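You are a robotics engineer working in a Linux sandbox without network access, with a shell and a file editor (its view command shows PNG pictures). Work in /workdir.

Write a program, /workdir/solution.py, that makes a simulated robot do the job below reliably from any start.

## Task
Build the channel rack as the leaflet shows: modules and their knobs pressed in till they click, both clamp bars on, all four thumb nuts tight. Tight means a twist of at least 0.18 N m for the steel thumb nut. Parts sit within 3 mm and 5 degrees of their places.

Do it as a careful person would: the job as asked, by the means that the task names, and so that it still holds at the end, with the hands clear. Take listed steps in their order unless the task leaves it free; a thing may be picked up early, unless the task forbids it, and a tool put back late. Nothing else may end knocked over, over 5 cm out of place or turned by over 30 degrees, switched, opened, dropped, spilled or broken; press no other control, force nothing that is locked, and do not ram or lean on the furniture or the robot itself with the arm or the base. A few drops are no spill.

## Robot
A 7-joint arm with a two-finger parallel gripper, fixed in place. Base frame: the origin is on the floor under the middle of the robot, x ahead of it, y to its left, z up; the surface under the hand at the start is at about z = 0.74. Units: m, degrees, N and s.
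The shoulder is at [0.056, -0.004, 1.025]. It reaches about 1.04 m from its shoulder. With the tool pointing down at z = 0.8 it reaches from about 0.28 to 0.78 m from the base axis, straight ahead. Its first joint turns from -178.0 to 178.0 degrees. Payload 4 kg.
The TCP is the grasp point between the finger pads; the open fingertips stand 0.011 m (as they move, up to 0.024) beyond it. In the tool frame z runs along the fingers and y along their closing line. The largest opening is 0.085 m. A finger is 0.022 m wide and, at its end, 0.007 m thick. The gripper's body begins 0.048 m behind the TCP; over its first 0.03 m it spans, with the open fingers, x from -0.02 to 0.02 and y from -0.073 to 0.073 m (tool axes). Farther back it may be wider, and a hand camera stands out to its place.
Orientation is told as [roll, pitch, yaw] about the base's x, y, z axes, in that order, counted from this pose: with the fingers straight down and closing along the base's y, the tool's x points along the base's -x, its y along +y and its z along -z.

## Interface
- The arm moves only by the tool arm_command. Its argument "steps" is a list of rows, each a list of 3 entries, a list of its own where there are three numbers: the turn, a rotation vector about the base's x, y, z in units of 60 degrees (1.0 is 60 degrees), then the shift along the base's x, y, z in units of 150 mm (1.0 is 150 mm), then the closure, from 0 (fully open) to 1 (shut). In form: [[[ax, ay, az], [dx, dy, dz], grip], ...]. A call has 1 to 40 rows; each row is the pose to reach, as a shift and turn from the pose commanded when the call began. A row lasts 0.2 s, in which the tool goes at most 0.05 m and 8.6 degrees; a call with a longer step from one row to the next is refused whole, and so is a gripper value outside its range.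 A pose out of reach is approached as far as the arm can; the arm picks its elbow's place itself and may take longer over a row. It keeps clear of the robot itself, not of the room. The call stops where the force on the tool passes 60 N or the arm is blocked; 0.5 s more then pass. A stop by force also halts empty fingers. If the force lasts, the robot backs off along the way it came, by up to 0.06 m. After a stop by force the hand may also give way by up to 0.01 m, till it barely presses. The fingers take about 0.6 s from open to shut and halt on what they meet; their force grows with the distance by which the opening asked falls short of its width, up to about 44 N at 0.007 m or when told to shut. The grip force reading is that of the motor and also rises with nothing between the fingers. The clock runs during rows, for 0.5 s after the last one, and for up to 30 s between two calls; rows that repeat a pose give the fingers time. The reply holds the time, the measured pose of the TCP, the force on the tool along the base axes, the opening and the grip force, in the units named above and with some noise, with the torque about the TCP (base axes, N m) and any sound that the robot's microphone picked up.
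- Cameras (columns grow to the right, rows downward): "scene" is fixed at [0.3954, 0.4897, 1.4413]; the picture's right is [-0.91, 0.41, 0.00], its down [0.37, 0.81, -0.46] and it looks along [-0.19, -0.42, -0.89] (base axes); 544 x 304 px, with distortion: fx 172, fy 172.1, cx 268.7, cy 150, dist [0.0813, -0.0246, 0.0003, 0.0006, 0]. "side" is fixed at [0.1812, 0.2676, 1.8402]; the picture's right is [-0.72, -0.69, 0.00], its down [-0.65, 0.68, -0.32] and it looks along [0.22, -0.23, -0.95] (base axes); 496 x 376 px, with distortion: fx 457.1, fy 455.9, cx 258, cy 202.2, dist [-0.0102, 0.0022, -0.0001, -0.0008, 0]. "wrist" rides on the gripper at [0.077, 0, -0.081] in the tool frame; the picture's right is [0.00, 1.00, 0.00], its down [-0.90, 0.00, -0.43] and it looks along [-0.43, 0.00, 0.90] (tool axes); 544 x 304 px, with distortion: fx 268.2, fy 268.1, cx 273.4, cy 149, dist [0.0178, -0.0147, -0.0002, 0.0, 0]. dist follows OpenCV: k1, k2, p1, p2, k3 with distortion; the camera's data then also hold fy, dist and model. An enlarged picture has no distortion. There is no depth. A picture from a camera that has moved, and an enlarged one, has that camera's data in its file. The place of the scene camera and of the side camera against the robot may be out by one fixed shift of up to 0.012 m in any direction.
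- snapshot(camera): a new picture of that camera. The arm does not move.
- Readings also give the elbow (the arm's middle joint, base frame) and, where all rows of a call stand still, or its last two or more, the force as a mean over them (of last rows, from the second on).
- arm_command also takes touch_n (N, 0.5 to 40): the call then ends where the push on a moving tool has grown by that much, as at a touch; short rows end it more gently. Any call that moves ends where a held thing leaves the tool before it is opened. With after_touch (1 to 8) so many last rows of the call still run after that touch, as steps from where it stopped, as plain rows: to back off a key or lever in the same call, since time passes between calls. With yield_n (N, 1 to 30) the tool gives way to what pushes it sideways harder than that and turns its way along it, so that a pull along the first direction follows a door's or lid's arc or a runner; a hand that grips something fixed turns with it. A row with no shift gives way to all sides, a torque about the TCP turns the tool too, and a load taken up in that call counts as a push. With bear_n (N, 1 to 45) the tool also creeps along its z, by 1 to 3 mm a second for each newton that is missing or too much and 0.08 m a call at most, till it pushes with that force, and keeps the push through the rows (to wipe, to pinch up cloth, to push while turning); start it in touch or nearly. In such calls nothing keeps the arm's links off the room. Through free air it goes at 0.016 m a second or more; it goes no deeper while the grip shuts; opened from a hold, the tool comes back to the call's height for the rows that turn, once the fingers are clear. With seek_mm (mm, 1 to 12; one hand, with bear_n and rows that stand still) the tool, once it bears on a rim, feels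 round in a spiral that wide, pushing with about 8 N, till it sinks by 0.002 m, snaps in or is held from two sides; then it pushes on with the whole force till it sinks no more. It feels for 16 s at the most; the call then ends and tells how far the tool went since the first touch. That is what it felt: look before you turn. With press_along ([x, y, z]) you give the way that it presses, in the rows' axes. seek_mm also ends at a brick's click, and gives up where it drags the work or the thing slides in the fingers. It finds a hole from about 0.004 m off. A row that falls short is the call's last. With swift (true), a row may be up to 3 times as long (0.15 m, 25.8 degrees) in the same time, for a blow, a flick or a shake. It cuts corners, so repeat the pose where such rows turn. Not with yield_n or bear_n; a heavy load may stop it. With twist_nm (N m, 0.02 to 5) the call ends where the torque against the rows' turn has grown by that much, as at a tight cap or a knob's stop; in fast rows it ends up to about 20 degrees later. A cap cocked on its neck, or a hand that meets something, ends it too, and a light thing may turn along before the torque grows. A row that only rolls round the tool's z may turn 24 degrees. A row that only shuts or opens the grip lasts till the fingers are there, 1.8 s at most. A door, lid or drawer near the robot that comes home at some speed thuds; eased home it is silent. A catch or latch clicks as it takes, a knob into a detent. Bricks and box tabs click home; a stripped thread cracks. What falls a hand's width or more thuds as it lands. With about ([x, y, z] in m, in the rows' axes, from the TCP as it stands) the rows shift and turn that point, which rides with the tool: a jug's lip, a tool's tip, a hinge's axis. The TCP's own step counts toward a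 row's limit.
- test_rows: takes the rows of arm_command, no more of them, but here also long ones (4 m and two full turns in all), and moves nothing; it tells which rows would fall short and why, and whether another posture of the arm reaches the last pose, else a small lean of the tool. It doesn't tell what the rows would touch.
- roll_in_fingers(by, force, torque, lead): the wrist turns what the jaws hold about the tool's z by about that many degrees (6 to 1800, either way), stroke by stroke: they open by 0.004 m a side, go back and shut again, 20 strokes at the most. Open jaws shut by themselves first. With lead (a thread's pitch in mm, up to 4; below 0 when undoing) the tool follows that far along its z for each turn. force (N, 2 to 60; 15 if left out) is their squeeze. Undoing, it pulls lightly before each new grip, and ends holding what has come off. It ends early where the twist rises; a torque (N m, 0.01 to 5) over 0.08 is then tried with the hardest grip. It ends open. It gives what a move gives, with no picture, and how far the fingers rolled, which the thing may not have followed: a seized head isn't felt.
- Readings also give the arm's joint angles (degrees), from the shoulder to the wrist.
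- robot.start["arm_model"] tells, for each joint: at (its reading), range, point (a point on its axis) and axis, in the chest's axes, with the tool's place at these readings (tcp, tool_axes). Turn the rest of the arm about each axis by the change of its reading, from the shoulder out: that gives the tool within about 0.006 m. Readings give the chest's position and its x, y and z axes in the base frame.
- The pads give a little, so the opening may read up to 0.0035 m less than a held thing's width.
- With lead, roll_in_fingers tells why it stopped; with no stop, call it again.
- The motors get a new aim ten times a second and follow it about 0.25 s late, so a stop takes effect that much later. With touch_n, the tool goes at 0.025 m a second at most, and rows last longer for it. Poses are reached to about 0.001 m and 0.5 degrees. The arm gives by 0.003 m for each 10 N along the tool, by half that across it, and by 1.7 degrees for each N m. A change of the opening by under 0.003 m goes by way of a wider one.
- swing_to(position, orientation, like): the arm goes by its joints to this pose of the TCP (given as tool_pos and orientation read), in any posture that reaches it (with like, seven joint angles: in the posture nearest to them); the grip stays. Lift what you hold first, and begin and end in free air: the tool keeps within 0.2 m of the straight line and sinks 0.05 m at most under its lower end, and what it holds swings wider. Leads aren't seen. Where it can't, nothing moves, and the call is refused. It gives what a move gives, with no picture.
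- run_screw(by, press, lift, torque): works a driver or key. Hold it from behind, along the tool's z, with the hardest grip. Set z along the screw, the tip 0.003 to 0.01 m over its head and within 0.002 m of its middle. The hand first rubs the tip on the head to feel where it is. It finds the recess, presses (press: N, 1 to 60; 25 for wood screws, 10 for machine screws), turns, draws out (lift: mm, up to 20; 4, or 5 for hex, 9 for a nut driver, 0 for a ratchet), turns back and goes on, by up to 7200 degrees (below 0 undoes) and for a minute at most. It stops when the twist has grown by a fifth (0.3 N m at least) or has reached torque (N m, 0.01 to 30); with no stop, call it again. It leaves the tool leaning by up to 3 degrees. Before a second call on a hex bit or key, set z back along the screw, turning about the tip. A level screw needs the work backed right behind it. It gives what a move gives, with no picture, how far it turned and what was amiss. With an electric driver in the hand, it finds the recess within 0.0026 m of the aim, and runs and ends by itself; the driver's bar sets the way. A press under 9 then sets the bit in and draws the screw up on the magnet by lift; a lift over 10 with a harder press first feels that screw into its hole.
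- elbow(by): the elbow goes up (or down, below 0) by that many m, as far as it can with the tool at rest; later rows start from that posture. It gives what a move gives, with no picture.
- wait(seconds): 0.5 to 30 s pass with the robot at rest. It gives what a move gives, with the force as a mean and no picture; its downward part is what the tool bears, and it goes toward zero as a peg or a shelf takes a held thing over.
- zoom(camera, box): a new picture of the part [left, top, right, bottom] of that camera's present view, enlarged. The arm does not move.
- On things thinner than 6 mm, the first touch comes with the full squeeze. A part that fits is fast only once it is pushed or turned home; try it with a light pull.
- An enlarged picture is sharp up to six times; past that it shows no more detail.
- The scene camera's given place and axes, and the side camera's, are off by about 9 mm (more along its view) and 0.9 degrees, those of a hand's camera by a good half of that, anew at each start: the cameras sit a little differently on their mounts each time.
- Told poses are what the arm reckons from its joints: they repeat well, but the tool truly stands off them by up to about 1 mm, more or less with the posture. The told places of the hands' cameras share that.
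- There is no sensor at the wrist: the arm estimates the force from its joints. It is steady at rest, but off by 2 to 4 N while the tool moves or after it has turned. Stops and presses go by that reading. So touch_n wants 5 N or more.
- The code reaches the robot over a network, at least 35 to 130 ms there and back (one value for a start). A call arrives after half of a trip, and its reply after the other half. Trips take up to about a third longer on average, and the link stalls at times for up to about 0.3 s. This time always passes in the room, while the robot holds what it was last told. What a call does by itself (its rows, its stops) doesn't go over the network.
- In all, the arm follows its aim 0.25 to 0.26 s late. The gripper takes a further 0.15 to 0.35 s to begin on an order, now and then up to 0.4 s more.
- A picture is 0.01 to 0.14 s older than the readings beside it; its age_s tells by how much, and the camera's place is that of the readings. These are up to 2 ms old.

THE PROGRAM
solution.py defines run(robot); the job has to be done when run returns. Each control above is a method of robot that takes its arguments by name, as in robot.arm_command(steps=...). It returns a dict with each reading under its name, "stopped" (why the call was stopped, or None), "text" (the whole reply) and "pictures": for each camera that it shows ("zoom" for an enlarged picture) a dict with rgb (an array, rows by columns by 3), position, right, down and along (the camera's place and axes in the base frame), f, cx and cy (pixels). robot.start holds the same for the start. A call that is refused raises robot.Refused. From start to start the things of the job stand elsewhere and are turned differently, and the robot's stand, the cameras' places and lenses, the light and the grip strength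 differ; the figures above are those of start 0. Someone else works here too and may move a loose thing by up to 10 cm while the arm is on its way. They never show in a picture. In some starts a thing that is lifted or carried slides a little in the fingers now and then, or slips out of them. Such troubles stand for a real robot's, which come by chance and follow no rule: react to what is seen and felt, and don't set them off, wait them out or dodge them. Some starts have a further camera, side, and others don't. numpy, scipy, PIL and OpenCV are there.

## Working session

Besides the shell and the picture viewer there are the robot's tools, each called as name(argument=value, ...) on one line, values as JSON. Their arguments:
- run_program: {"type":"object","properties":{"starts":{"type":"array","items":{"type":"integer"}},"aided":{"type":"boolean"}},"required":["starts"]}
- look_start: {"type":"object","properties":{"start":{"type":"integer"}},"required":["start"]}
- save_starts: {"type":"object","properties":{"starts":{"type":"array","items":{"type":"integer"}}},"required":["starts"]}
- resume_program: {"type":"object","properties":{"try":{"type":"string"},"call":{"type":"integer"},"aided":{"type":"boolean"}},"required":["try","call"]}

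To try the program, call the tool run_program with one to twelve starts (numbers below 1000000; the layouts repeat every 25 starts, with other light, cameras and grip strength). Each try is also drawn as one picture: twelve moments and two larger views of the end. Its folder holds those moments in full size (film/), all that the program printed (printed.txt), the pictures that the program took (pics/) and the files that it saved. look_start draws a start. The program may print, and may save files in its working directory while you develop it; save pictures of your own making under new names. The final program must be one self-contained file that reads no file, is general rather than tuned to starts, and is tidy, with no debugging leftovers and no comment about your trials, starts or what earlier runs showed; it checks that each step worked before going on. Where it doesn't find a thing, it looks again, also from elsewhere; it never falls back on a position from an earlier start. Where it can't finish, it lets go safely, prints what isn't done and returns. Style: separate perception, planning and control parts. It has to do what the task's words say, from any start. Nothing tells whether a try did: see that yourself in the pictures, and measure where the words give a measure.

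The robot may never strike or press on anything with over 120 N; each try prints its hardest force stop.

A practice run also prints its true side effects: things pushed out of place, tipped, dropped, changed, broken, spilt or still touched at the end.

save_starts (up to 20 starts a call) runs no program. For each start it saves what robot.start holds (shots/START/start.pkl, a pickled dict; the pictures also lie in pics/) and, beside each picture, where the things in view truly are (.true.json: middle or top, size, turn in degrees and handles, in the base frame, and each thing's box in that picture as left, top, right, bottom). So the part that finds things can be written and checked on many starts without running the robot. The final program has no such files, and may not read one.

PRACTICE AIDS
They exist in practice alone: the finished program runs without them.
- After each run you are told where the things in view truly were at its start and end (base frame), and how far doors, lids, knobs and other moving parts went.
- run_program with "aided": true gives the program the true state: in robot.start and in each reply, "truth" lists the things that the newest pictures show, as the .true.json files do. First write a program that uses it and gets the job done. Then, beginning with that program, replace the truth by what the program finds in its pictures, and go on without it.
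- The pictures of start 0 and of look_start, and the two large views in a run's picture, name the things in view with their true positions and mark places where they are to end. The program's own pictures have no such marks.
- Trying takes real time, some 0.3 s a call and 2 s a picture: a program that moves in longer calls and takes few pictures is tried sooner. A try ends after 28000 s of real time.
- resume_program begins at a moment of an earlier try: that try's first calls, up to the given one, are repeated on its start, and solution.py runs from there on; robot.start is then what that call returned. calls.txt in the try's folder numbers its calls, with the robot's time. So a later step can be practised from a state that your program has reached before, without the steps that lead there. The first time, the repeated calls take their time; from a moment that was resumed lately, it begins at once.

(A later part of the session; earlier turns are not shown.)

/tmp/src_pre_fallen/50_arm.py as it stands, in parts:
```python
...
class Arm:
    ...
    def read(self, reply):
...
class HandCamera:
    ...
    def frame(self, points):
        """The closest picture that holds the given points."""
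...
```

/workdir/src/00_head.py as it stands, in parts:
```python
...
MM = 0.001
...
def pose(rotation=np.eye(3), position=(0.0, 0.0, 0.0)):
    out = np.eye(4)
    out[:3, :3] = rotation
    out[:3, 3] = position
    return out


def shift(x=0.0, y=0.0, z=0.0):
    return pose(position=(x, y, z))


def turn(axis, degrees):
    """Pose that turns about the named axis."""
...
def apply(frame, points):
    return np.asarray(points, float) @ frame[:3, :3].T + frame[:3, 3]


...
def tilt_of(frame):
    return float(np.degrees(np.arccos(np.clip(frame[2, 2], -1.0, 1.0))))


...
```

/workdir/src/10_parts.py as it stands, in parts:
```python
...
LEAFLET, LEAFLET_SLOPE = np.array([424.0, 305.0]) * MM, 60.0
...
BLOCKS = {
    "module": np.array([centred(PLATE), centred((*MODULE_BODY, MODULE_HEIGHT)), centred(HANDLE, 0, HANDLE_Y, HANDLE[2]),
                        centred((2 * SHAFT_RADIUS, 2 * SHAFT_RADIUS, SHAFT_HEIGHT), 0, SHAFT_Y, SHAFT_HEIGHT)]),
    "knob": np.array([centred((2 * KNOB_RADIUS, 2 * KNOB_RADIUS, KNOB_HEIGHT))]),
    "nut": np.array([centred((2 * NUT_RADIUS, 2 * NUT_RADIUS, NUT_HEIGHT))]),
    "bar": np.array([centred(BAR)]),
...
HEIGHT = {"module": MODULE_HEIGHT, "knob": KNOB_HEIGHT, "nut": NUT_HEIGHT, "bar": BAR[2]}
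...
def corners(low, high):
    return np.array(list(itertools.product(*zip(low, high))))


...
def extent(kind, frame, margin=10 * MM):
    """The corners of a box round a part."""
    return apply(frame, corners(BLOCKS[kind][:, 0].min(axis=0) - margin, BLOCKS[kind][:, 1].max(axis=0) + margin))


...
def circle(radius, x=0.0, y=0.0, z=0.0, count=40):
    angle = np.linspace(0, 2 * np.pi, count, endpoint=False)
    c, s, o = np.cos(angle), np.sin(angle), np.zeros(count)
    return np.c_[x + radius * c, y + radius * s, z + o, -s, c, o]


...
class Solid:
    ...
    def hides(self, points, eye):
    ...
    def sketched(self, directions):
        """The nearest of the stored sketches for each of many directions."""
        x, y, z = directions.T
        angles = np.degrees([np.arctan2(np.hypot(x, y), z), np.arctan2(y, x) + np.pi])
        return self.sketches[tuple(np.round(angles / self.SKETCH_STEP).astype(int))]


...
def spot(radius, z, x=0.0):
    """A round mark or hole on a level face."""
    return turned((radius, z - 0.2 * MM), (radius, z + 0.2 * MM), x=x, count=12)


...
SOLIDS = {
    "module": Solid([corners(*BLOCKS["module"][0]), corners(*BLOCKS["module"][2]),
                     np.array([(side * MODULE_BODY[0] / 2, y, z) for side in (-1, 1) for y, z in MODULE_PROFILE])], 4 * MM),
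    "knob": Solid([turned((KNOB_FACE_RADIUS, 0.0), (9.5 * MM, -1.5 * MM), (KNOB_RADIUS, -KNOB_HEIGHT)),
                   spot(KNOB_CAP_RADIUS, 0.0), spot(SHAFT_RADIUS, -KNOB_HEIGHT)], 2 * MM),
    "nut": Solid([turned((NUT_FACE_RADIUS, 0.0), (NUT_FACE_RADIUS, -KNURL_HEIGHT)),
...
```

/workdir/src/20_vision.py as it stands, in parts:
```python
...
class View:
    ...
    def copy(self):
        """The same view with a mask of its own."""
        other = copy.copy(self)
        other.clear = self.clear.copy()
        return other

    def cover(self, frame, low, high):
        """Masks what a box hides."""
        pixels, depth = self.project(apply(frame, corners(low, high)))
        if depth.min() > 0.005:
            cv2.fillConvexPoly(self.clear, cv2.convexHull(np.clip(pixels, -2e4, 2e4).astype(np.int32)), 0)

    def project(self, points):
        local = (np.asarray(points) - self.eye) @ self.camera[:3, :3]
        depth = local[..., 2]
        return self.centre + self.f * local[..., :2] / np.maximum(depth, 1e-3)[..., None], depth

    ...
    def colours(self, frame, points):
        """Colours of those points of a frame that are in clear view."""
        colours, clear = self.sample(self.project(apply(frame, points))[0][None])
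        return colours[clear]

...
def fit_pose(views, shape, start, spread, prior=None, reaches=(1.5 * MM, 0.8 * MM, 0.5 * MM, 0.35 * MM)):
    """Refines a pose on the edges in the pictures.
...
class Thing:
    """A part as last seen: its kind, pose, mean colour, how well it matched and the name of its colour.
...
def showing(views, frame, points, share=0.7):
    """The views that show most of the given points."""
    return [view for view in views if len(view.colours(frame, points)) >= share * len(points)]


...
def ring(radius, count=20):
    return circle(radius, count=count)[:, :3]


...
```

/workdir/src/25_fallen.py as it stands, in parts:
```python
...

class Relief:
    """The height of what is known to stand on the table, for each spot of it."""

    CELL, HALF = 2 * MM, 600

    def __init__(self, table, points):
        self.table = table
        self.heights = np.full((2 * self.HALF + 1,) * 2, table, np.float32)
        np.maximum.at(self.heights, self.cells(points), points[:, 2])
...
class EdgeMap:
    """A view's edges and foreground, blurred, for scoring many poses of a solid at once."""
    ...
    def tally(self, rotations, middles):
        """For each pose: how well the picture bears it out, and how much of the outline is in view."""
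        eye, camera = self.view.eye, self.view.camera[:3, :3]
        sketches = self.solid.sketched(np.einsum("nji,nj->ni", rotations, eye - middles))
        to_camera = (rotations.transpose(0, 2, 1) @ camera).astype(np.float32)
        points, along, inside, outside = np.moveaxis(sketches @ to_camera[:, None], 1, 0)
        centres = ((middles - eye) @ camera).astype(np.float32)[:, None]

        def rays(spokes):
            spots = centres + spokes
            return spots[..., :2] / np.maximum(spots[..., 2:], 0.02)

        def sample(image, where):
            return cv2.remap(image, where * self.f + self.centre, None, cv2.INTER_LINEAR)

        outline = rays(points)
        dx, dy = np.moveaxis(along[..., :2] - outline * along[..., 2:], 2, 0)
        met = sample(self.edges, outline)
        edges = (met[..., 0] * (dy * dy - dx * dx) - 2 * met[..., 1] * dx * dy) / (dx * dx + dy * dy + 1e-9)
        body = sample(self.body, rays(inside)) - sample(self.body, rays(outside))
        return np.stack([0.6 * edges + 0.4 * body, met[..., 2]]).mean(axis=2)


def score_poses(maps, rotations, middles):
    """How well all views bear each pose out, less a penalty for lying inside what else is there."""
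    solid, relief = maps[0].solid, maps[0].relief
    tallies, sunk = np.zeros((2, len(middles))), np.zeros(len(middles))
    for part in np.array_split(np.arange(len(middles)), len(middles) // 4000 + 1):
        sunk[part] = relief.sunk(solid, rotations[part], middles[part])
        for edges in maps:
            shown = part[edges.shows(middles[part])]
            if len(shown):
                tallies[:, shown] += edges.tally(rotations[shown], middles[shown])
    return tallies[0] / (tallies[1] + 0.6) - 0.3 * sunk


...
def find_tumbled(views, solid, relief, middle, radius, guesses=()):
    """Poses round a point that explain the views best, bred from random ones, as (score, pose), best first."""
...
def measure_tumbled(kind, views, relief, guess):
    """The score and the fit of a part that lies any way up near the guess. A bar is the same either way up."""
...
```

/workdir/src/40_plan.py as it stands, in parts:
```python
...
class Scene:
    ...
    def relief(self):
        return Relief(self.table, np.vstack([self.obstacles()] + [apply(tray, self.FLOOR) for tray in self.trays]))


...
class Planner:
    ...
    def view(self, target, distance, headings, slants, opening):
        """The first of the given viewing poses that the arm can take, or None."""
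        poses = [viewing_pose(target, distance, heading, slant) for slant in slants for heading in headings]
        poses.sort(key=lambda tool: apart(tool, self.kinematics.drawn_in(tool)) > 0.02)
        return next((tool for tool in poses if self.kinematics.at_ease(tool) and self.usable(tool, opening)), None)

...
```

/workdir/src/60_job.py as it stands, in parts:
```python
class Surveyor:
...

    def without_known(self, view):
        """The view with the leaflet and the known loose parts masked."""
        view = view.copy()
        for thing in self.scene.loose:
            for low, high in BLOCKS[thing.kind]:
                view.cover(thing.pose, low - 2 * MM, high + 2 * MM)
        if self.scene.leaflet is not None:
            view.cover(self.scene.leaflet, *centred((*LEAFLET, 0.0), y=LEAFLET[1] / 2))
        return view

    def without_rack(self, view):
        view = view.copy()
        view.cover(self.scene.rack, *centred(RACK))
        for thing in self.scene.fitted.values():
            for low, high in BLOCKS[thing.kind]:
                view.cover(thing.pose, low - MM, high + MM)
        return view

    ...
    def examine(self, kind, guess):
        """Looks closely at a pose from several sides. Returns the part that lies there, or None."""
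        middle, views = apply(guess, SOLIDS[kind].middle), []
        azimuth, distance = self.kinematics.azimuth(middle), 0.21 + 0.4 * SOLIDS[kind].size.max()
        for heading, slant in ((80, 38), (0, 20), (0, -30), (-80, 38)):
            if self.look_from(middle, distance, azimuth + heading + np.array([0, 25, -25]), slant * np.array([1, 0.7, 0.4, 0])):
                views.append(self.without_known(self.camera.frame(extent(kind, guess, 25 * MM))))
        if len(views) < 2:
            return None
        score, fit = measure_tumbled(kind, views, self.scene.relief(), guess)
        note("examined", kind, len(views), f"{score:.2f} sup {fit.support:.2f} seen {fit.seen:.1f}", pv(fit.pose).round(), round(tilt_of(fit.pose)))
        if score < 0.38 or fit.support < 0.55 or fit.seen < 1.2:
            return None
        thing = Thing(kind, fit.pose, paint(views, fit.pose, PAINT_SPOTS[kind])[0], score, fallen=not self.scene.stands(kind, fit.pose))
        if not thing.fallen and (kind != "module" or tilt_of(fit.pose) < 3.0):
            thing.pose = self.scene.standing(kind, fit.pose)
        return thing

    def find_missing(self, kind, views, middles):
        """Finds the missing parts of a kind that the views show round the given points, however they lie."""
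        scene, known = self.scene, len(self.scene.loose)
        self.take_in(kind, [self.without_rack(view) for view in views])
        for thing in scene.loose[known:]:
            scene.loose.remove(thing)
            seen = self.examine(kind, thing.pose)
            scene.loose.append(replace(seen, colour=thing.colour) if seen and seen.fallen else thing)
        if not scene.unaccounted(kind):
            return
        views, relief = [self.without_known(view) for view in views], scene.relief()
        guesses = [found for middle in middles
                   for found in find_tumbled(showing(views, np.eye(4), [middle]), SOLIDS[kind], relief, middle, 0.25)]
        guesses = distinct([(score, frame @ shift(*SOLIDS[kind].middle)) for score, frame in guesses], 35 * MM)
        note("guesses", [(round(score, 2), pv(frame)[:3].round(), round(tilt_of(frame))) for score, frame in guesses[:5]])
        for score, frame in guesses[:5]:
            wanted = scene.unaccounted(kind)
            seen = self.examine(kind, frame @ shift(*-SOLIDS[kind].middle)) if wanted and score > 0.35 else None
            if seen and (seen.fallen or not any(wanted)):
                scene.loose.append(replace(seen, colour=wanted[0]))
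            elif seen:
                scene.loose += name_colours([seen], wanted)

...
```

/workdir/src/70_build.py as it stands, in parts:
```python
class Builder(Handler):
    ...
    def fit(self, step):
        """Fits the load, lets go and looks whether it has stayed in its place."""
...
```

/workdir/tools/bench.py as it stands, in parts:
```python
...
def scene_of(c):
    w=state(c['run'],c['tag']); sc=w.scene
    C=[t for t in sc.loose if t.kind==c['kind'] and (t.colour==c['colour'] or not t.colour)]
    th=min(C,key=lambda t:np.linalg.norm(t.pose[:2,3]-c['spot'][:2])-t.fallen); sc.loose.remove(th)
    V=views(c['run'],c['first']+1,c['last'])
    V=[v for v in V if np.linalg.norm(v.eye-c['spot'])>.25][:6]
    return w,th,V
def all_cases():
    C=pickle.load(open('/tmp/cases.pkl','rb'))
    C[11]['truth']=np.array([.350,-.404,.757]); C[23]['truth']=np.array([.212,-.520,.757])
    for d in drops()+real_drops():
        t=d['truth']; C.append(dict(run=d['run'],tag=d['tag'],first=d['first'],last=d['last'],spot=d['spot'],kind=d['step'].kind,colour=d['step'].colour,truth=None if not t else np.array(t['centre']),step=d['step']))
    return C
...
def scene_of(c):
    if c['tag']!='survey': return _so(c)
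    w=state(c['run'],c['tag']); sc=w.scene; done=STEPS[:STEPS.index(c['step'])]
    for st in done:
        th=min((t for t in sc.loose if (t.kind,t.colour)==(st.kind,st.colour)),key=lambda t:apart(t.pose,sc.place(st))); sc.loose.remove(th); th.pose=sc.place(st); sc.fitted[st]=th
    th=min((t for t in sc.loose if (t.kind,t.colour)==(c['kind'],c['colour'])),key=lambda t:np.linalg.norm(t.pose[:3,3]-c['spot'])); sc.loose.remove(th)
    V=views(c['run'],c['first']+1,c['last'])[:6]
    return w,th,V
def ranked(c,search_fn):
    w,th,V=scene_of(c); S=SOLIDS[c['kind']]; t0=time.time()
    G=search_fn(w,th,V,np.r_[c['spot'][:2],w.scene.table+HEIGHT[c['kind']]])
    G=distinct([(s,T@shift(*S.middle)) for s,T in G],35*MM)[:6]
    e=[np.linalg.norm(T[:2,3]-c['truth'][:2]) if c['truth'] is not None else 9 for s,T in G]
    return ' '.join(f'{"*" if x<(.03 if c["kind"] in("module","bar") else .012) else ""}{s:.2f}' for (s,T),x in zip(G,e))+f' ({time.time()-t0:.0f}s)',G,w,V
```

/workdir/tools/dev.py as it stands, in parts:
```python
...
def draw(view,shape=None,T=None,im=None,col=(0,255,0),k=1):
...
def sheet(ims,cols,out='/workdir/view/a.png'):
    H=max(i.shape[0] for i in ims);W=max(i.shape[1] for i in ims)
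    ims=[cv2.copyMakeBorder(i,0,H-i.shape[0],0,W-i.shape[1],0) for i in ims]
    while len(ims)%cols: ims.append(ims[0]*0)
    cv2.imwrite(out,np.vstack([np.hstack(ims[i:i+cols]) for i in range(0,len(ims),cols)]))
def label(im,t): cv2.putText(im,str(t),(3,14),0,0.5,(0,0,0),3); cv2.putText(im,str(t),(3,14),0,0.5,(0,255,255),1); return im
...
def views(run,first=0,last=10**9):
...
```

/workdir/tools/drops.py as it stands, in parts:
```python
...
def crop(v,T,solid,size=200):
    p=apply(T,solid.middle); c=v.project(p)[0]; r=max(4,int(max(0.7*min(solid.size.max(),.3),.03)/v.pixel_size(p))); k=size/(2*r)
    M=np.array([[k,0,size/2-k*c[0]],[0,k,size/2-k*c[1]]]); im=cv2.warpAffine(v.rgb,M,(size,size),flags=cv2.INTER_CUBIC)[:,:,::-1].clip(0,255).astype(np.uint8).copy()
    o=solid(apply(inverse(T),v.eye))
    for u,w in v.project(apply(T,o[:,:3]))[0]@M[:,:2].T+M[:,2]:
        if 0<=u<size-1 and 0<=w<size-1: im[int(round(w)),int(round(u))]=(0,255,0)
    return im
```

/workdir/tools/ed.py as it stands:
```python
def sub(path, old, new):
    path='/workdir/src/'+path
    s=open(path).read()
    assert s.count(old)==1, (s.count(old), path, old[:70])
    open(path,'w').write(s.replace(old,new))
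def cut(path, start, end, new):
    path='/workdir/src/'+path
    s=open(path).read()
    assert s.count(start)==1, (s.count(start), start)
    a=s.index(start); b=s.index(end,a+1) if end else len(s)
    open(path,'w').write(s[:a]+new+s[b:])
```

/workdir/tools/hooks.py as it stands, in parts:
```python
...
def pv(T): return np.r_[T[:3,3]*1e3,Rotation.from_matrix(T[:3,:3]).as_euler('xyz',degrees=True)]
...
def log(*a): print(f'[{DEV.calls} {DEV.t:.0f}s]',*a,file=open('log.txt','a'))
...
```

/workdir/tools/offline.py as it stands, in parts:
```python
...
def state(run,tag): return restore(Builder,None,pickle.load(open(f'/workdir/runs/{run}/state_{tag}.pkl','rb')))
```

View /workdir/view/a.png

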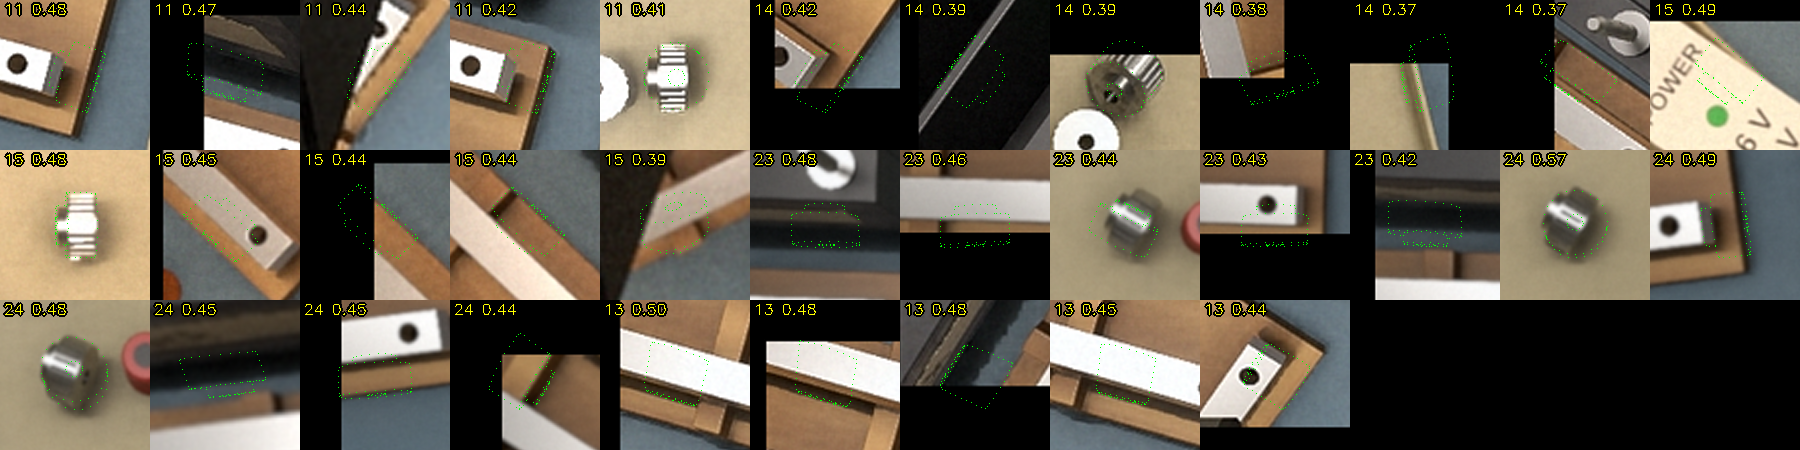

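```bash
cd /workdir && python3 - <<'E'
exec(open('/workdir/tools/ed.py').read())
sub('20_vision.py','''    def cover(self, frame, low, high):
        """Masks what a box hides."""
        pixels, depth = self.project(apply(frame, corners(low, high)))
''','''    def cover(self, frame, low, high):
        """Masks what a box hides."""
        self.cover_hull(apply(frame, corners(low, high)))

    def cover_hull(self, points):
        pixels, depth = self.project(points)
''')
sub('60_job.py','''        for thing in self.scene.loose:
            for low, high in BLOCKS[thing.kind]:
                view.cover(thing.pose, low - 2 * MM, high + 2 * MM)
''','''        for thing in self.scene.loose:
            for hull in SOLIDS[thing.kind].hulls:
                view.cover_hull(apply(thing.pose, hull.points + 1.5 * MM * np.sign(hull.points - hull.points.mean(axis=0))))
''')
E
cat > /tmp/b2.py <<'E'
exec(open('/workdir/tools/bench.py').read())
C=all_cases()
LAM,HID,BOD=map(float,sys.argv[1].split(','))
def tally(self, rotations, middles):
        eye, camera = self.view.eye, self.view.camera[:3, :3]
        sketches = self.solid.sketched(np.einsum("nji,nj->ni", rotations, eye - middles))
        to_camera = (rotations.transpose(0, 2, 1) @ camera).astype(np.float32)
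        points, along, inside, outside = np.moveaxis(sketches @ to_camera[:, None], 1, 0)
        centres = ((middles - eye) @ camera).astype(np.float32)[:, None]
        def rays(spokes):
            spots = centres + spokes
            return spots[..., :2] / np.maximum(spots[..., 2:], 0.02)
        def sample(image, where):
            return cv2.remap(image, where * self.f + self.centre, None, cv2.INTER_LINEAR)
        outline = rays(points)
        dx, dy = np.moveaxis(along[..., :2] - outline * along[..., 2:], 2, 0)
        met = sample(self.edges, outline)
        c,s=np.array([dy*dy-dx*dx,-2*dx*dy])/(dx*dx+dy*dy+1e-9)
        edges = met[..., 0]*c+met[..., 1]*s
        vis=met[...,2].mean(axis=1); e=edges.mean(axis=1)
        dev=edges-(e/np.maximum(vis,.05))[:,None]*met[...,2]
        e=e-LAM*np.hypot((dev*c).mean(axis=1),(dev*s).mean(axis=1))
        body = (sample(self.body, rays(inside)) - sample(self.body, rays(outside))).mean(axis=1)
        return np.stack([(1-BOD)*e + BOD*body, HID+(1-HID)*vis])
EdgeMap.tally=tally
def base(w,th,V,mid): return find_tumbled([w.without_known(v) for v in V],SOLIDS[th.kind],w.scene.relief(),mid,.25)
for i in map(int,sys.argv[2:]):
    c=C[i]
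    if i==57: c['truth']=None
    r,G,w,V=ranked(c,base); print(sys.argv[1],i,c['kind'],r[:r.index('(')],(G[0][1][:3,3]*1e3).round() if c['truth'] is None else '',flush=True)
E
export OMP_NUM_THREADS=1; (python3 /tmp/b2.py 0,.6,.4 11 15 23 24 56 57 > /tmp/o1; python3 /tmp/b2.py 1,.6,.6 11 15 23 24 56 57 >> /tmp/o1) & python3 /tmp/b2.py 1,.6,.4 11 15 23 24 56 57 > /tmp/o2;  python3 /tmp/b2.py 1,0,.4 11 15 23 24 56 57 >> /tmp/o2; wait; cat /tmp/o1 /tmp/o2
```

```text
0,.6,.4 11 nut *0.41 0.39 0.37 0.37  
0,.6,.4 15 nut *0.49 0.37 0.36 0.33 0.33 0.32  
0,.6,.4 23 nut 0.47 0.44 0.42 0.41  
0,.6,.4 24 nut *0.56 0.48 0.44 0.44  
0,.6,.4 56 nut 0.58 0.57 0.55 0.48 0.48  [-167. -834.  757.]
0,.6,.4 57 nut 0.60 0.51 0.48 0.46  [ 661. -167.  851.]
1,.6,.6 11 nut *0.42 0.40 0.38  
1,.6,.6 15 nut *0.53 0.35 0.31  
1,.6,.6 23 nut 0.41 0.40 0.36 0.31 0.31 0.30  
1,.6,.6 24 nut *0.55  
1,.6,.6 56 nut 0.49 0.48 0.48 0.48  [-202. -800.  755.]
1,.6,.6 57 nut 0.61 0.47 0.44 0.43 0.41  [ 660. -167.  847.]
1,.6,.4 11 nut *0.37 0.35 0.33 0.28  
1,.6,.4 15 nut *0.47 0.34 0.33 0.30 0.30 0.29  
1,.6,.4 23 nut 0.40 0.36 0.33 0.32 0.30  
1,.6,.4 24 nut *0.51 0.43  
1,.6,.4 56 nut 0.47 0.42 0.41 0.40 0.39  [-195. -809.  754.]
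1,.6,.4 57 nut 0.54 0.47 0.44 0.41 0.40 0.40  [ 657. -168.  840.]
1,0,.4 11 nut 0.48 0.42 *0.38 0.37 0.35 0.33  
1,0,.4 15 nut *0.48 0.45 0.43 0.38 0.38 0.36  
1,0,.4 23 nut 0.41 0.40 0.40 0.35 0.34  
1,0,.4 24 nut *0.51 0.46 0.43 0.42  
1,0,.4 56 nut 0.50 0.49 0.44 0.42 0.41 0.36  [-200. -799.  760.]
1,0,.4 57 nut 0.60 0.47 0.46 0.44 0.43 0.42  [ 660. -167.  848.]
```

```bash
cd /workdir && sed -e '/^for i in map/,$d' /tmp/b2.py > /tmp/b3.py && cat >> /tmp/b3.py <<'E'
ims=[]
for i in map(int,sys.argv[2:]):
    c=C[i]; r,G,w,V=ranked(c,base); print(i,c['kind'],r,[(T[:3,3]*1e3).round().tolist() for s,T in G[:4]],flush=True); S=SOLIDS[c['kind']]
    for s,T in (G[:4]+G[:1]*3)[:4]:
        v=max(V,key=lambda v:(len(v.colours(T,np.zeros((1,3)))),v.f)); ims.append(label(crop(v,T@shift(*-S.middle),S,150),f'{i} {s:.2f}'))
sheet(ims,12)
E
python3 /tmp/b3.py 1,.6,.5 23 56 57
```

```text
23 nut 0.41 0.36 0.33 0.33 0.30 (10s) [[210.0, -505.0, 757.0], [283.0, -448.0, 814.0], [409.0, -434.0, 815.0], [276.0, -357.0, 769.0]]
56 nut 0.47 0.43 0.41 0.41 0.40 (10s) [[-193.0, -810.0, 754.0], [-261.0, -741.0, 753.0], [-109.0, -591.0, 754.0], [-304.0, -698.0, 755.0]]
57 nut 0.60 0.47 0.42 0.42 0.40 (11s) [[660.0, -167.0, 846.0], [539.0, -155.0, 823.0], [702.0, -193.0, 757.0], [654.0, -115.0, 827.0]]
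```

View /workdir/view/a.png

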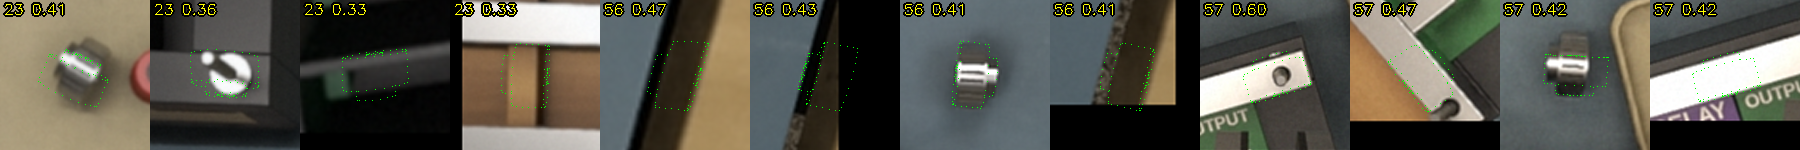

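```bash
cd /workdir && python3 - <<'E'
exec(open('/workdir/tools/ed.py').read())
cut('25_fallen.py','    def tally(self','def score_poses','''    def tally(self, rotations, middles):
        """For each pose: how well the picture bears it out, and how much the picture counts."""
        eye, camera = self.view.eye, self.view.camera[:3, :3]
        sketches = self.solid.sketched(np.einsum("nji,nj->ni", rotations, eye - middles))
        to_camera = (rotations.transpose(0, 2, 1) @ camera).astype(np.float32)
        points, along, inside, outside = np.moveaxis(sketches @ to_camera[:, None], 1, 0)
        centres = ((middles - eye) @ camera).astype(np.float32)[:, None]

        def rays(spokes):
            spots = centres + spokes
            return spots[..., :2] / np.maximum(spots[..., 2:], 0.02)

        def sample(image, where):
            return cv2.remap(image, where * self.f + self.centre, None, cv2.INTER_LINEAR)

        outline, inside, outside = rays(points), rays(inside), rays(outside)
        met, directions = sample(self.edges, outline), doubled(along[..., :2] - outline * along[..., 2:])
        edges = all_round(-met[..., 0] * directions[0] - met[..., 1] * directions[1], directions)
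        body = all_round(sample(self.body, inside) - sample(self.body, outside), doubled(inside - outside))
        return np.stack([(edges + body) / 2, 0.6 + 0.4 * met[..., 2].mean(axis=1)])


''')
sub('25_fallen.py','''class Relief:''','''def doubled(vectors):
    """The cosines and sines of twice the angles of plane vectors."""
    x, y = np.moveaxis(vectors, -1, 0)
    return np.array([x * x - y * y, 2 * x * y]) / (x * x + y * y + 1e-18)


def all_round(merits, directions):
    """The mean merit of each outline, less the share that one direction alone supplies, as a straight edge would."""
    mean = merits.mean(axis=1)
    return mean - np.hypot(*((merits - mean[:, None]) * directions).mean(axis=2))


class Relief:''')
sub('60_job.py','''        """The view with the leaflet and the known loose parts masked."""
        view = view.copy()
        for thing in self.scene.loose:
''','''        """The view with the leaflet and the known parts masked, but for fitted modules, on which things may lie."""
        view = view.copy()
        for thing in self.scene.loose + [thing for thing in self.scene.fitted.values() if thing.kind != "module"]:
''')
E
cat > /tmp/b4.py <<'E'
exec(open('/workdir/tools/bench.py').read())
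C=all_cases()
C[23]['truth']=np.array([.210,-.505,.757]);C[56]['truth']=np.array([-.109,-.591,.757]);C[57]['truth']=np.array([.702,-.193,.757])
def base(w,th,V,mid): return find_tumbled([w.without_known(v) for v in V],SOLIDS[th.kind],w.scene.relief(),mid,.25)
for i in map(int,sys.argv[1:]):
    c=C[i]
    r,G,w,V=ranked(c,base); print(i,c['kind'],r,((G[0][1][:3,3]*1e3).round(),round(tilt_of(G[0][1]))) if c['truth'] is None else '',flush=True)
E
export OMP_NUM_THREADS=1; python3 /tmp/b4.py 11 15 23 24 56 57 0 7 8 17 19 3 5 22 58 34 44 > /tmp/o1 & python3 /tmp/b4.py 1 2 4 10 12 16 20 21 25 26 27 28 35 36 37 38 59 > /tmp/o2; wait; cat /tmp/o1 /tmp/o2
```

```text
11 nut *0.38 0.34 0.32 (12s) 
15 nut *0.47 0.27 0.26 0.25 (10s) 
23 nut *0.37 0.32 0.28 0.28 0.26 (11s) 
24 nut *0.50 0.38 (10s) 
56 nut *0.39 0.38 0.36 0.34 0.32 (11s) 
57 nut *0.39 0.30 (11s) 
0 knob *0.48 (12s) 
7 knob *0.71 0.27 0.23 0.21 0.19 (12s) 
8 knob *0.65 0.22 0.19 0.17 0.16 0.16 (11s) 
17 knob *0.70 0.32 0.25 (10s) 
19 knob *0.70 0.33 (10s) 
1 module 0.58 0.31 0.28 0.25 0.23 0.22 (11s) (array([358., 226., 764.]), 90)
2 module 0.32 0.28 0.24 0.23 0.22 0.22 (10s) (array([ 596., -238.,  833.]), 134)
4 module 0.51 (11s) (array([646.,   3., 788.]), 45)
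10 module *0.62 0.33 0.32 (11s) 
12 module *0.36 0.33 0.26 0.26 0.24 0.20 (10s) 
16 module *0.61 0.33 0.31 0.28 (11s) 
20 module *0.70 0.25 0.25 (11s) 
21 module *0.42 0.28 0.27 0.25 0.24 0.22 (7s) Traceback (most recent call last):
  File "/tmp/b4.py", line 7, in <module>
    r,G,w,V=ranked(c,base); print(i,c['kind'],r,((G[0][1][:3,3]*1e3).round(),round(tilt_of(G[0][1]))) if c['truth'] is None else '',flush=True)
            ~~~~~~^^^^^^^^
  File "<string>", line 47, in ranked
  File "<string>", line 39, in scene_of
  File "<string>", line 27, in scene_of
ValueError: min() iterable argument is empty
Traceback (most recent call last):
  File "/tmp/b4.py", line 7, in <module>
    r,G,w,V=ranked(c,base); print(i,c['kind'],r,((G[0][1][:3,3]*1e3).round(),round(tilt_of(G[0][1]))) if c['truth'] is None else '',flush=True)
            ~~~~~~^^^^^^^^
  File "<string>", line 48, in ranked
  File "/tmp/b4.py", line 4, in base
    def base(w,th,V,mid): return find_tumbled([w.without_known(v) for v in V],SOLIDS[th.kind],w.scene.relief(),mid,.25)
                                 ~~~~~~~~~~~~^^^^^^^^^^^^^^^^^^^^^^^^^^^^^^^^^^^^^^^^^^^^^^^^^^^^^^^^^^^^^^^^^^^^^^^^^^
  File "solution", line 1127, in find_tumbled
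  File "solution", line 1085, in score_poses
IndexError: list index out of range
```

```bash
cd /workdir && python3 - <<'E'
s=open('tools/bench.py').read()
s=s.replace("th=min(C,key=lambda t:np.linalg.norm(t.pose[:2,3]-c['spot'][:2])-t.fallen); sc.loose.remove(th)","th=min(C,key=lambda t:np.linalg.norm(t.pose[:2,3]-c['spot'][:2])-t.fallen) if C else Thing(c['kind'],np.eye(4),np.zeros(3),0); C and sc.loose.remove(th)")
s=s.replace("V=[v for v in V if np.linalg.norm(v.eye-c['spot'])>.25][:6]","V=V[:6]")
open('tools/bench.py','w').write(s)
E
export OMP_NUM_THREADS=1; python3 /tmp/b4.py 3 5 22 58 34 44 59 45 46 47 > /tmp/o1 2>&1 & python3 /tmp/b4.py 25 26 27 28 35 36 37 38 > /tmp/o2 2>&1; wait; tail -12 /tmp/o1 /tmp/o2
```

```text
tail: option used in invalid context -- 1
```

```bash
cd /workdir && cat /tmp/o1 /tmp/o2 | cut -c1-130 | tail -24
```

```text
3 bar *0.54 0.41 0.39 0.36 (12s) 
5 bar *0.46 0.40 0.40 0.36 (12s) 
22 bar *0.44 0.32 0.30 0.28 0.26 (11s) 
58 bar *0.35 0.32 *0.31 0.29 (11s) 
34 bar *0.50 0.38 0.38 0.34 0.30 (11s) 
44 bar 0.33 *0.25 0.22 0.22 0.21 0.20 (11s) 
59 module 0.71 0.33 0.31 0.29 (11s) (array([456., 157., 784.]), 4)
45 module *0.55 0.35 0.29 0.28 0.26 0.24 (10s) 
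46 module *0.49 0.40 0.28 0.27 0.26 0.25 (10s) 
47 module 0.39 0.32 0.28 *0.28 0.25 0.25 (11s) 
25 module *0.47 0.31 0.30 0.26 0.23 0.23 (12s) 
26 module *0.61 0.53 0.31 0.30 0.28 0.26 (11s) 
27 module 0.56 *0.54 0.51 0.32 0.29 0.28 (11s) 
28 module 0.28 0.27 0.26 0.24 0.24 0.24 (11s) 
35 module *0.60 0.27 0.25 0.23 (11s) 
36 module *0.63 0.47 0.29 0.26 0.25 (11s) 
37 module 0.61 *0.60 0.32 0.29 0.28 (12s) 
38 module *0.51 0.36 0.29 0.25 0.25 0.24 (12s) 
```

```bash
cd /workdir && grep -A8 "DROP red module" runs/033_start103/log.txt | grep -E "TRUTH" | head -1 | cut -c1-200; cat > /tmp/b5.py <<'E'
exec(open('/workdir/tools/bench.py').read())
C=all_cases(); ims=[]
for i in (2,28,44,47):
    c=C[i]; w,th,V=scene_of(c); p=c['truth'] if c['truth'] is not None else c['spot']-[0,0,.07]; print(i,(p*1e3).round(),(c['spot']*1e3).round(),len(V))
    for v in V[0:6:2]:
        v=w.without_known(v); im=draw(v); u=v.project(p)[0]; cv2.circle(im,tuple(int(x) for x in u),5,(0,0,255),1); ims.append(cv2.resize(im,(440,246),interpolation=cv2.INTER_AREA))
sheet(ims,3)
E
python3 /tmp/b5.py
```

```text
2 [723. -24. 783.] [723. -24. 853.] 6
28 [325.  -9. 783.] [450.  40. 969.] 6
44 [ 374. -492.  849.] [ 375. -479.  912.] 6
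47 [536. -59. 824.] [571. -10. 965.] 6
```

View /workdir/view/a.png

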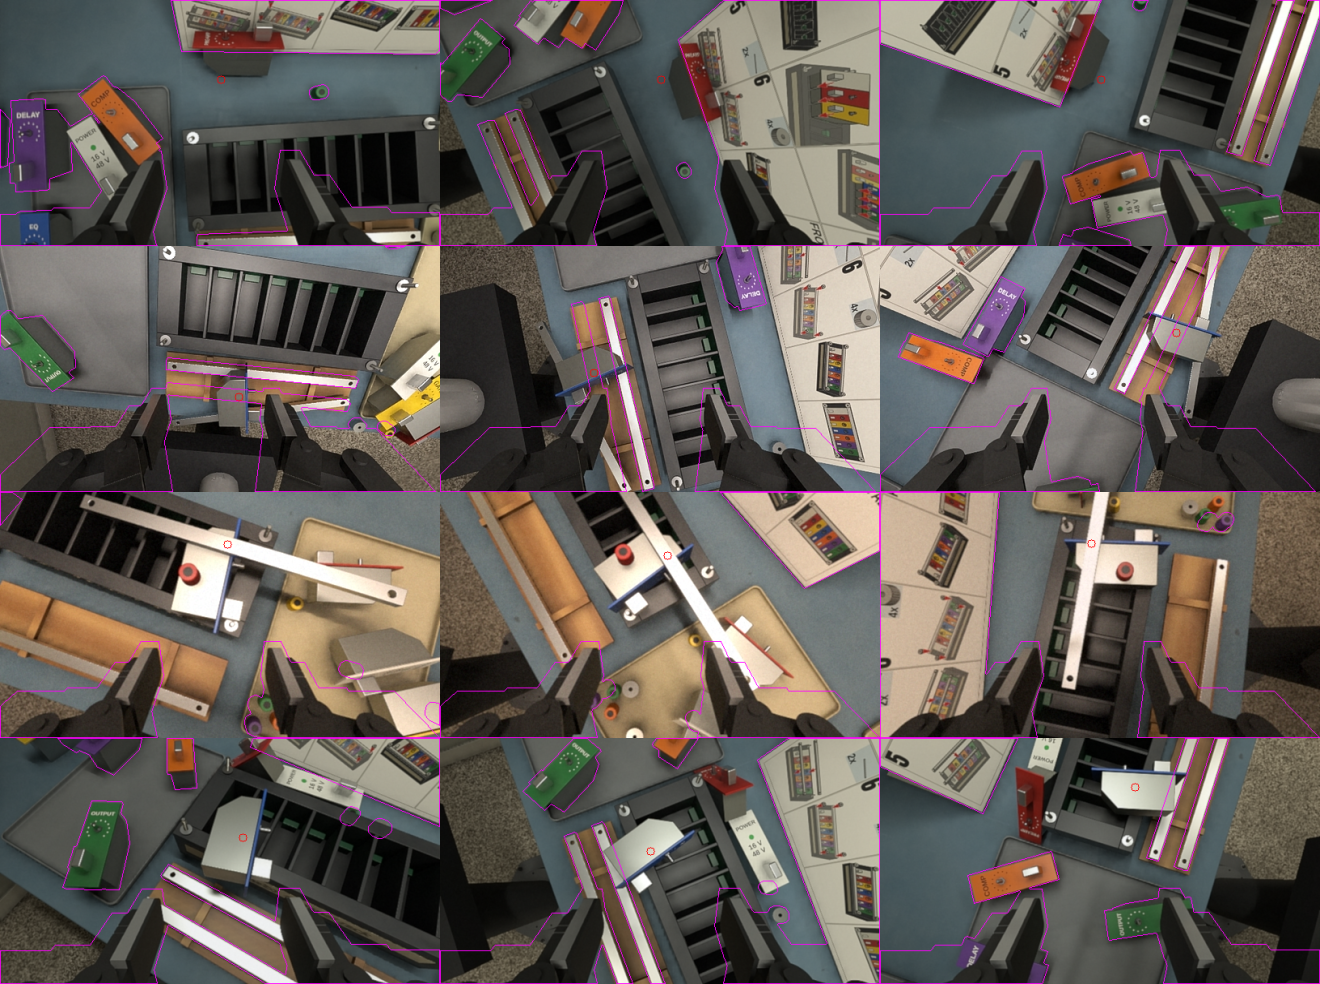

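```bash
cd /workdir && python3 - <<'E'
exec(open('/workdir/tools/ed.py').read())
cut('60_job.py','    def without_known','    def without_rack','''    def without_known(self, view, kind):
        """The view with what could be mistaken for a part of that kind masked: known parts and the leaflet's pictures."""
        view, scene = view.copy(), self.scene
        others = scene.loose + [thing for thing in scene.fitted.values() if thing.kind != "module"]
        for thing in others:
            for hull in SOLIDS[thing.kind].hulls if kind != "module" or thing.kind == "module" else ():
                view.cover_hull(apply(thing.pose, hull.points + 1.5 * MM * np.sign(hull.points - hull.points.mean(axis=0))))
        if scene.leaflet is not None:
            view.cover(scene.leaflet, (-LEAFLET[0] / 2, 2 * HEIGHT[kind], 0.0), (LEAFLET[0] / 2, LEAFLET[1], 0.0))
        return view

''')
sub('60_job.py','self.without_known(self.camera.frame(extent(kind, guess, 25 * MM))))','self.without_known(self.camera.frame(extent(kind, guess, 25 * MM)), kind))')
sub('60_job.py','[self.without_known(view) for view in views]','[self.without_known(view, kind) for view in views]')
sub('60_job.py','''        guesses = [found for middle in middles
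                   for found in find_tumbled(showing(views, np.eye(4), [middle]), SOLIDS[kind], relief, middle, 0.25)]
''','''        guesses = []
        for middle in middles:
            near = [view for view in views if len(view.colours(shift(*middle), ring(0.08))) > 5]
            guesses += find_tumbled(near, SOLIDS[kind], relief, middle, 0.25) if near else []
''')
E
sed -i 's/w.without_known(v)/w.without_known(v,th.kind)/' /tmp/b4.py
cat > /tmp/b6.py <<'E'
exec(open('/workdir/tools/bench.py').read())
for run in sys.argv[1:]:
    L=open(f'/workdir/runs/{run}/log.txt').read().split('\n'); V=views(run); tag=None; out=[]
    for l in L:
        if ' saved ' in l: tag=l.split()[-1]
        m=re.match(r'\[(\d+) \d+s\] (DROP|set down) (.*?) \[(.*?)\]',l)
        if m: spot=np.array(m[4].split()[:3],float)/1e3; colour=m[3].split()[0]
        m=re.match(r'\[(\d+) \d+s\] examined (\w+) (\d) (\S+) sup (\S+) seen (\S+) \[(.*?)\]',l)
        if m:
            p=np.array(m[7].split(),float); T=pose(Rotation.from_euler('xyz',p[3:],degrees=True).as_matrix(),p[:3]/1e3); kind=m[2]
            w=state(run,tag); sc=w.scene; C=[t for t in sc.loose if t.kind==kind and (t.colour==colour or not t.colour)]
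            if C: sc.loose.remove(min(C,key=lambda t:np.linalg.norm(t.pose[:2,3]-spot[:2])-t.fallen))
            W=[w.without_known(v,kind) for v in [v for v in V if v.call<=int(m[1])][-int(m[3]):]]
            if kind=='bar' and int(m[1])>460 and '103' in run: continue
            s,f=measure_tumbled(kind,W,sc.relief(),T)
            out.append(f"{m[1]} {kind} {'T' if float(m[5])>.55 and float(m[5])*float(m[6])>1.4 else 'f'} {s:.2f} {f.support:.2f} {f.seen:.1f} t{tilt_of(T):.0f}>{tilt_of(f.pose):.0f}")
    print(run,'; '.join(out),flush=True)
E
export OMP_NUM_THREADS=1; (python3 /tmp/b6.py 034_start100 034_start101 > /tmp/o1 2>&1) & (python3 /tmp/b4.py 2 28 47 44 > /tmp/o2 2>&1; python3 /tmp/b6.py 034_start103 034_start104 >> /tmp/o2 2>&1); wait; cat /tmp/o1 /tmp/o2
```

```text
034_start100 105 knob T 0.69 0.70 3.5 t179>179; 141 knob T 0.74 0.92 3.6 t89>90; 183 knob T 0.69 0.70 3.5 t179>179; 217 knob T 0.71 0.89 3.7 t90>90; 254 knob T 0.75 0.91 3.7 t1>1; 290 module T 0.48 0.67 3.6 t86>86; 324 module T 0.55 0.70 3.8 t1>1; 359 nut f 0.19 0.37 1.5 t114>101; 368 nut f 0.29 0.33 1.7 t67>75; 393 nut f 0.16 0.30 3.8 t68>68; 404 nut f 0.12 0.30 3.1 t94>94; 415 nut f 0.13 0.39 3.3 t102>103; 425 nut f 0.24 0.32 1.7 t108>110; 434 nut f 0.29 0.47 1.7 t110>110; 466 module f 0.26 0.38 1.4 t176>45; 476 module f 0.20 0.50 0.9 t172>114; 488 module T 0.24 0.65 3.5 t74>74; 521 module T 0.55 0.74 3.2 t1>1; 554 knob f 0.14 0.44 1.3 t68>112; 564 knob f 0.24 0.48 1.8 t95>92; 574 knob f 0.22 0.41 2.0 t95>106; 583 knob f 0.18 0.65 1.1 t68>68; 593 knob f 0.18 0.33 2.4 t58>56; 627 nut f 0.17 0.31 1.9 t112>106; 636 nut f 0.17 0.32 2.1 t82>112; 647 nut T 0.24 0.64 3.5 t170>111; 658 nut f 0.17 0.28 3.3 t81>82; 669 nut f 0.10 0.27 3.3 t73>74; 700 bar T 0.39 0.87 2.9 t2>0
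034_start101 86 nut T 0.37 0.80 3.3 t90>90; 122 nut T 0.57 0.79 3.9 t1>5; 157 module f 0.16 0.26 2.6 t175>120; 166 module f 0.15 0.29 1.1 t167>128; 177 module T 0.29 0.68 3.6 t85>85; 213 module T 0.49 0.69 3.4 t1>1; 272 bar T 0.29 0.84 2.0 t9>5
2 module 0.40 0.31 0.31 0.25 0.24 0.24 (10s) (array([781., -49., 806.]), 9)
28 module 0.29 0.29 0.26 0.25 0.24 0.24 (11s) 
47 module *0.41 0.39 0.27 0.26 0.26 0.25 (11s) 
44 bar 0.34 *0.27 0.22 0.22 0.22 0.21 (12s) 
034_start103 92 knob T 0.66 0.80 3.9 t89>85; 127 knob T 0.71 0.68 3.5 t180>180; 162 knob T 0.74 0.80 3.6 t89>89; 197 knob T 0.77 0.89 3.9 t2>2; 233 module T 0.45 0.60 3.6 t87>87; 268 module T 0.57 0.54 3.7 t0>1; 304 module f 0.16 0.27 2.4 t176>108; 315 module T 0.32 0.60 2.8 t74>74; 353 module T 0.49 0.65 3.6 t0>0; 389 knob T 0.77 0.79 3.9 t1>1; 427 bar T 0.44 0.87 2.8 t2>1; 452 bar T 0.47 0.91 2.9 t1>1
034_start104 91 nut f 0.24 0.56 2.0 t108>108; 116 nut f 0.14 0.24 3.4 t83>83; 127 nut f 0.18 0.26 3.2 t88>89; 136 nut f 0.17 0.20 2.1 t79>102; 147 nut f 0.17 0.35 1.8 t88>100; 158 nut f 0.20 0.26 2.5 t107>69; 201 nut T 0.34 0.82 3.4 t90>90; 214 nut f 0.16 0.34 1.8 t74>84; 225 nut f 0.21 0.37 3.4 t91>90; 236 nut f 0.23 0.28 3.0 t71>76; 248 nut f 0.25 0.48 2.7 t109>109; 286 nut T 0.58 0.75 3.7 t179>179
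```

```bash
cd /workdir && python3 - <<'E'
exec(open('/workdir/tools/ed.py').read())
sub('60_job.py','if score < 0.38 or fit.support < 0.55 or fit.seen < 1.2:','if fit.support < 0.5 or fit.support * fit.seen < 0.37 * max(len(views), 3):')
sub('60_job.py','if wanted and score > 0.35 else None','if wanted and score > 0.24 else None')
E
cat > /tmp/b7.py <<'E'
exec(open('/workdir/tools/bench.py').read())
ims=[]
for run,call,tag,p in (('034_start100',647,'drop6',(350,-404,757)),('034_start104',201,'drop3',(129,-519,757)),('034_start101',86,'drop0',(237,-540,757))):
    w=state(run,tag); sc=w.scene; S=SOLIDS['nut']; p=np.array(p)/1e3
    for t in list(sc.loose):
        if t.kind=='nut' and (np.linalg.norm(t.pose[:2,3]-p[:2])<.012 or t.fallen or t.pose[2,3]>.8): sc.loose.remove(t)
    W=[w.without_known(v,'nut') for v in views(run,0,call)[-4:]]
    F=find_tumbled(W,S,sc.relief(),p,.02); print([(round(s,2),round(tilt_of(T))) for s,T in F[:12]])
    s,f=measure_tumbled('nut',W,sc.relief(),shift(*p)@shift(*-S.middle)); print(s,f.support,pv(f.pose),tilt_of(f.pose))
    ims+=[crop(v,f.pose,S,240) for v in W]
sheet(ims,4)
E
python3 /tmp/b7.py
```

```text
[(0.24, 112), (0.24, 85), (0.24, 117), (0.24, 100), (0.23, 104), (0.23, 66), (0.23, 113), (0.23, 95), (0.23, 88), (0.23, 97), (0.23, 68), (0.23, 112)]
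0.23624167801145013 0.5381526104417671 [ 358.45 -410.76  759.59   61.56  -36.85   53.65] 67.60082297741691
[(0.34, 95), (0.34, 92), (0.32, 95), (0.32, 10), (0.31, 127), (0.31, 7), (0.31, 127), (0.31, 126), (0.31, 168), (0.3, 126), (0.29, 124), (0.29, 93)]
0.34110044007715973 0.851985559566787 [ 121.88 -519.77  756.55   92.31  -82.49  -84.48] 90.30243089600917
[(0.36, 90), (0.36, 93), (0.36, 87), (0.33, 88), (0.25, 90), (0.25, 90), (0.24, 95), (0.24, 101), (0.24, 101), (0.24, 100), (0.24, 58), (0.23, 92)]
0.3642298734706381 0.8141263940520446 [ 229.53 -542.28  756.89  -90.63  -17.21  108.8 ] 90.60225816023744
```

View /workdir/view/a.png

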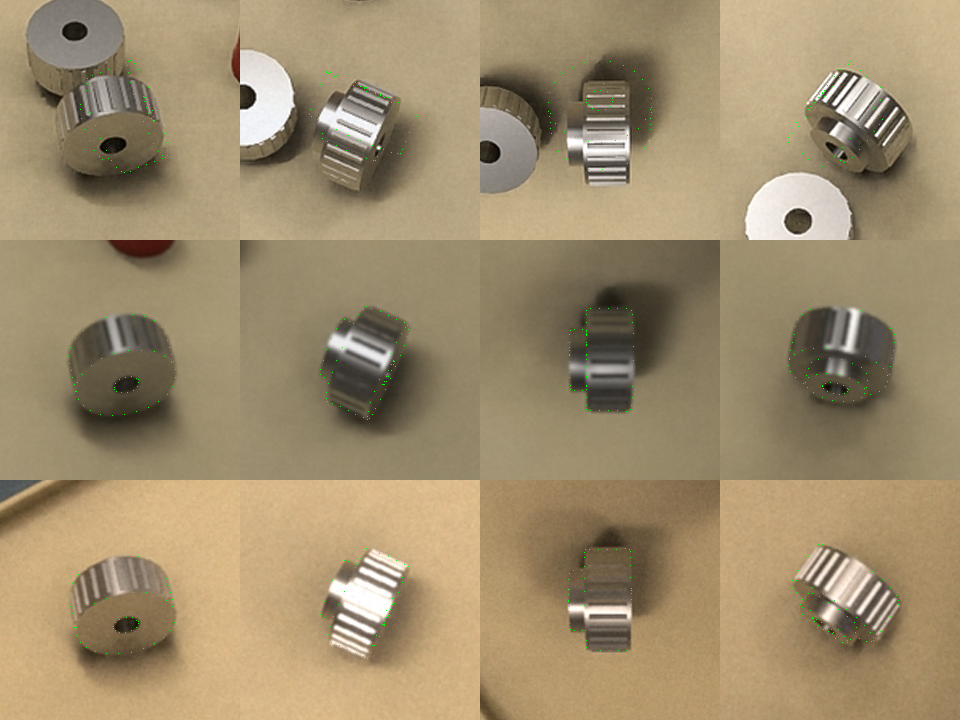

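```bash
cd /workdir && cat > /tmp/b8.py <<'E'
exec(open('/workdir/tools/bench.py').read())
def nutcases():
  for run,call,tag,p in (('034_start100',647,'drop6',(350,-404,757)),('034_start104',201,'drop3',(129,-519,757)),('034_start101',86,'drop0',(237,-540,757))):
    w=state(run,tag); sc=w.scene; p=np.array(p)/1e3
    for t in list(sc.loose):
        if t.kind=='nut' and (np.linalg.norm(t.pose[:2,3]-p[:2])<.012 or t.fallen or t.pose[2,3]>.8): sc.loose.remove(t)
    yield run,w,[w.without_known(v,'nut') for v in views(run,0,call)[-4:]],p
if __name__=='__main__':
  S=SOLIDS['nut']
  for run,w,W,p in nutcases():
    R=w.scene.relief(); maps=[EdgeMap(v,S,R,.5*MM) for v in W]
    P=[shift(*(p+[x*MM,y*MM,0]))@turn('z',a)@turn('x',90) for x in range(-8,9) for y in range(-8,9) for a in range(0,360,5)]
    P=np.array(P); s=score_poses(maps,P[:,:3,:3],P[:,:3,3]); T=P[s.argmax()]@shift(*-S.middle)
    f=fit_pose(W,S,T,(2,2,2,4,4,4),reaches=(1.2*MM,.8*MM,.6*MM)); T=f.pose; print(run,pv(T).round(),round(f.support,2),end=' ')
    for b in (2,1.2,.7,.4): print(b,score_poses([EdgeMap(v,S,R,b*MM) for v in W],T[None,:3,:3],apply(T,S.middle)[None]).round(2),end=' ')
    print()
E
python3 /tmp/b8.py
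```

```text
034_start100 [ 347. -398.  757.   89.    0. -135.] 0.56 2 [0.19] 1.2 [0.2] 0.7 [0.19] 0.4 [0.17] 
034_start104 [ 122. -520.  757.   90.    3.  -82.] 0.86 2 [0.2] 1.2 [0.28] 0.7 [0.31] 0.4 [0.32] 
034_start101 [ 230. -542.  757.   90.    1.  -71.] 0.82 2 [0.19] 1.2 [0.27] 0.7 [0.33] 0.4 [0.34] 
```

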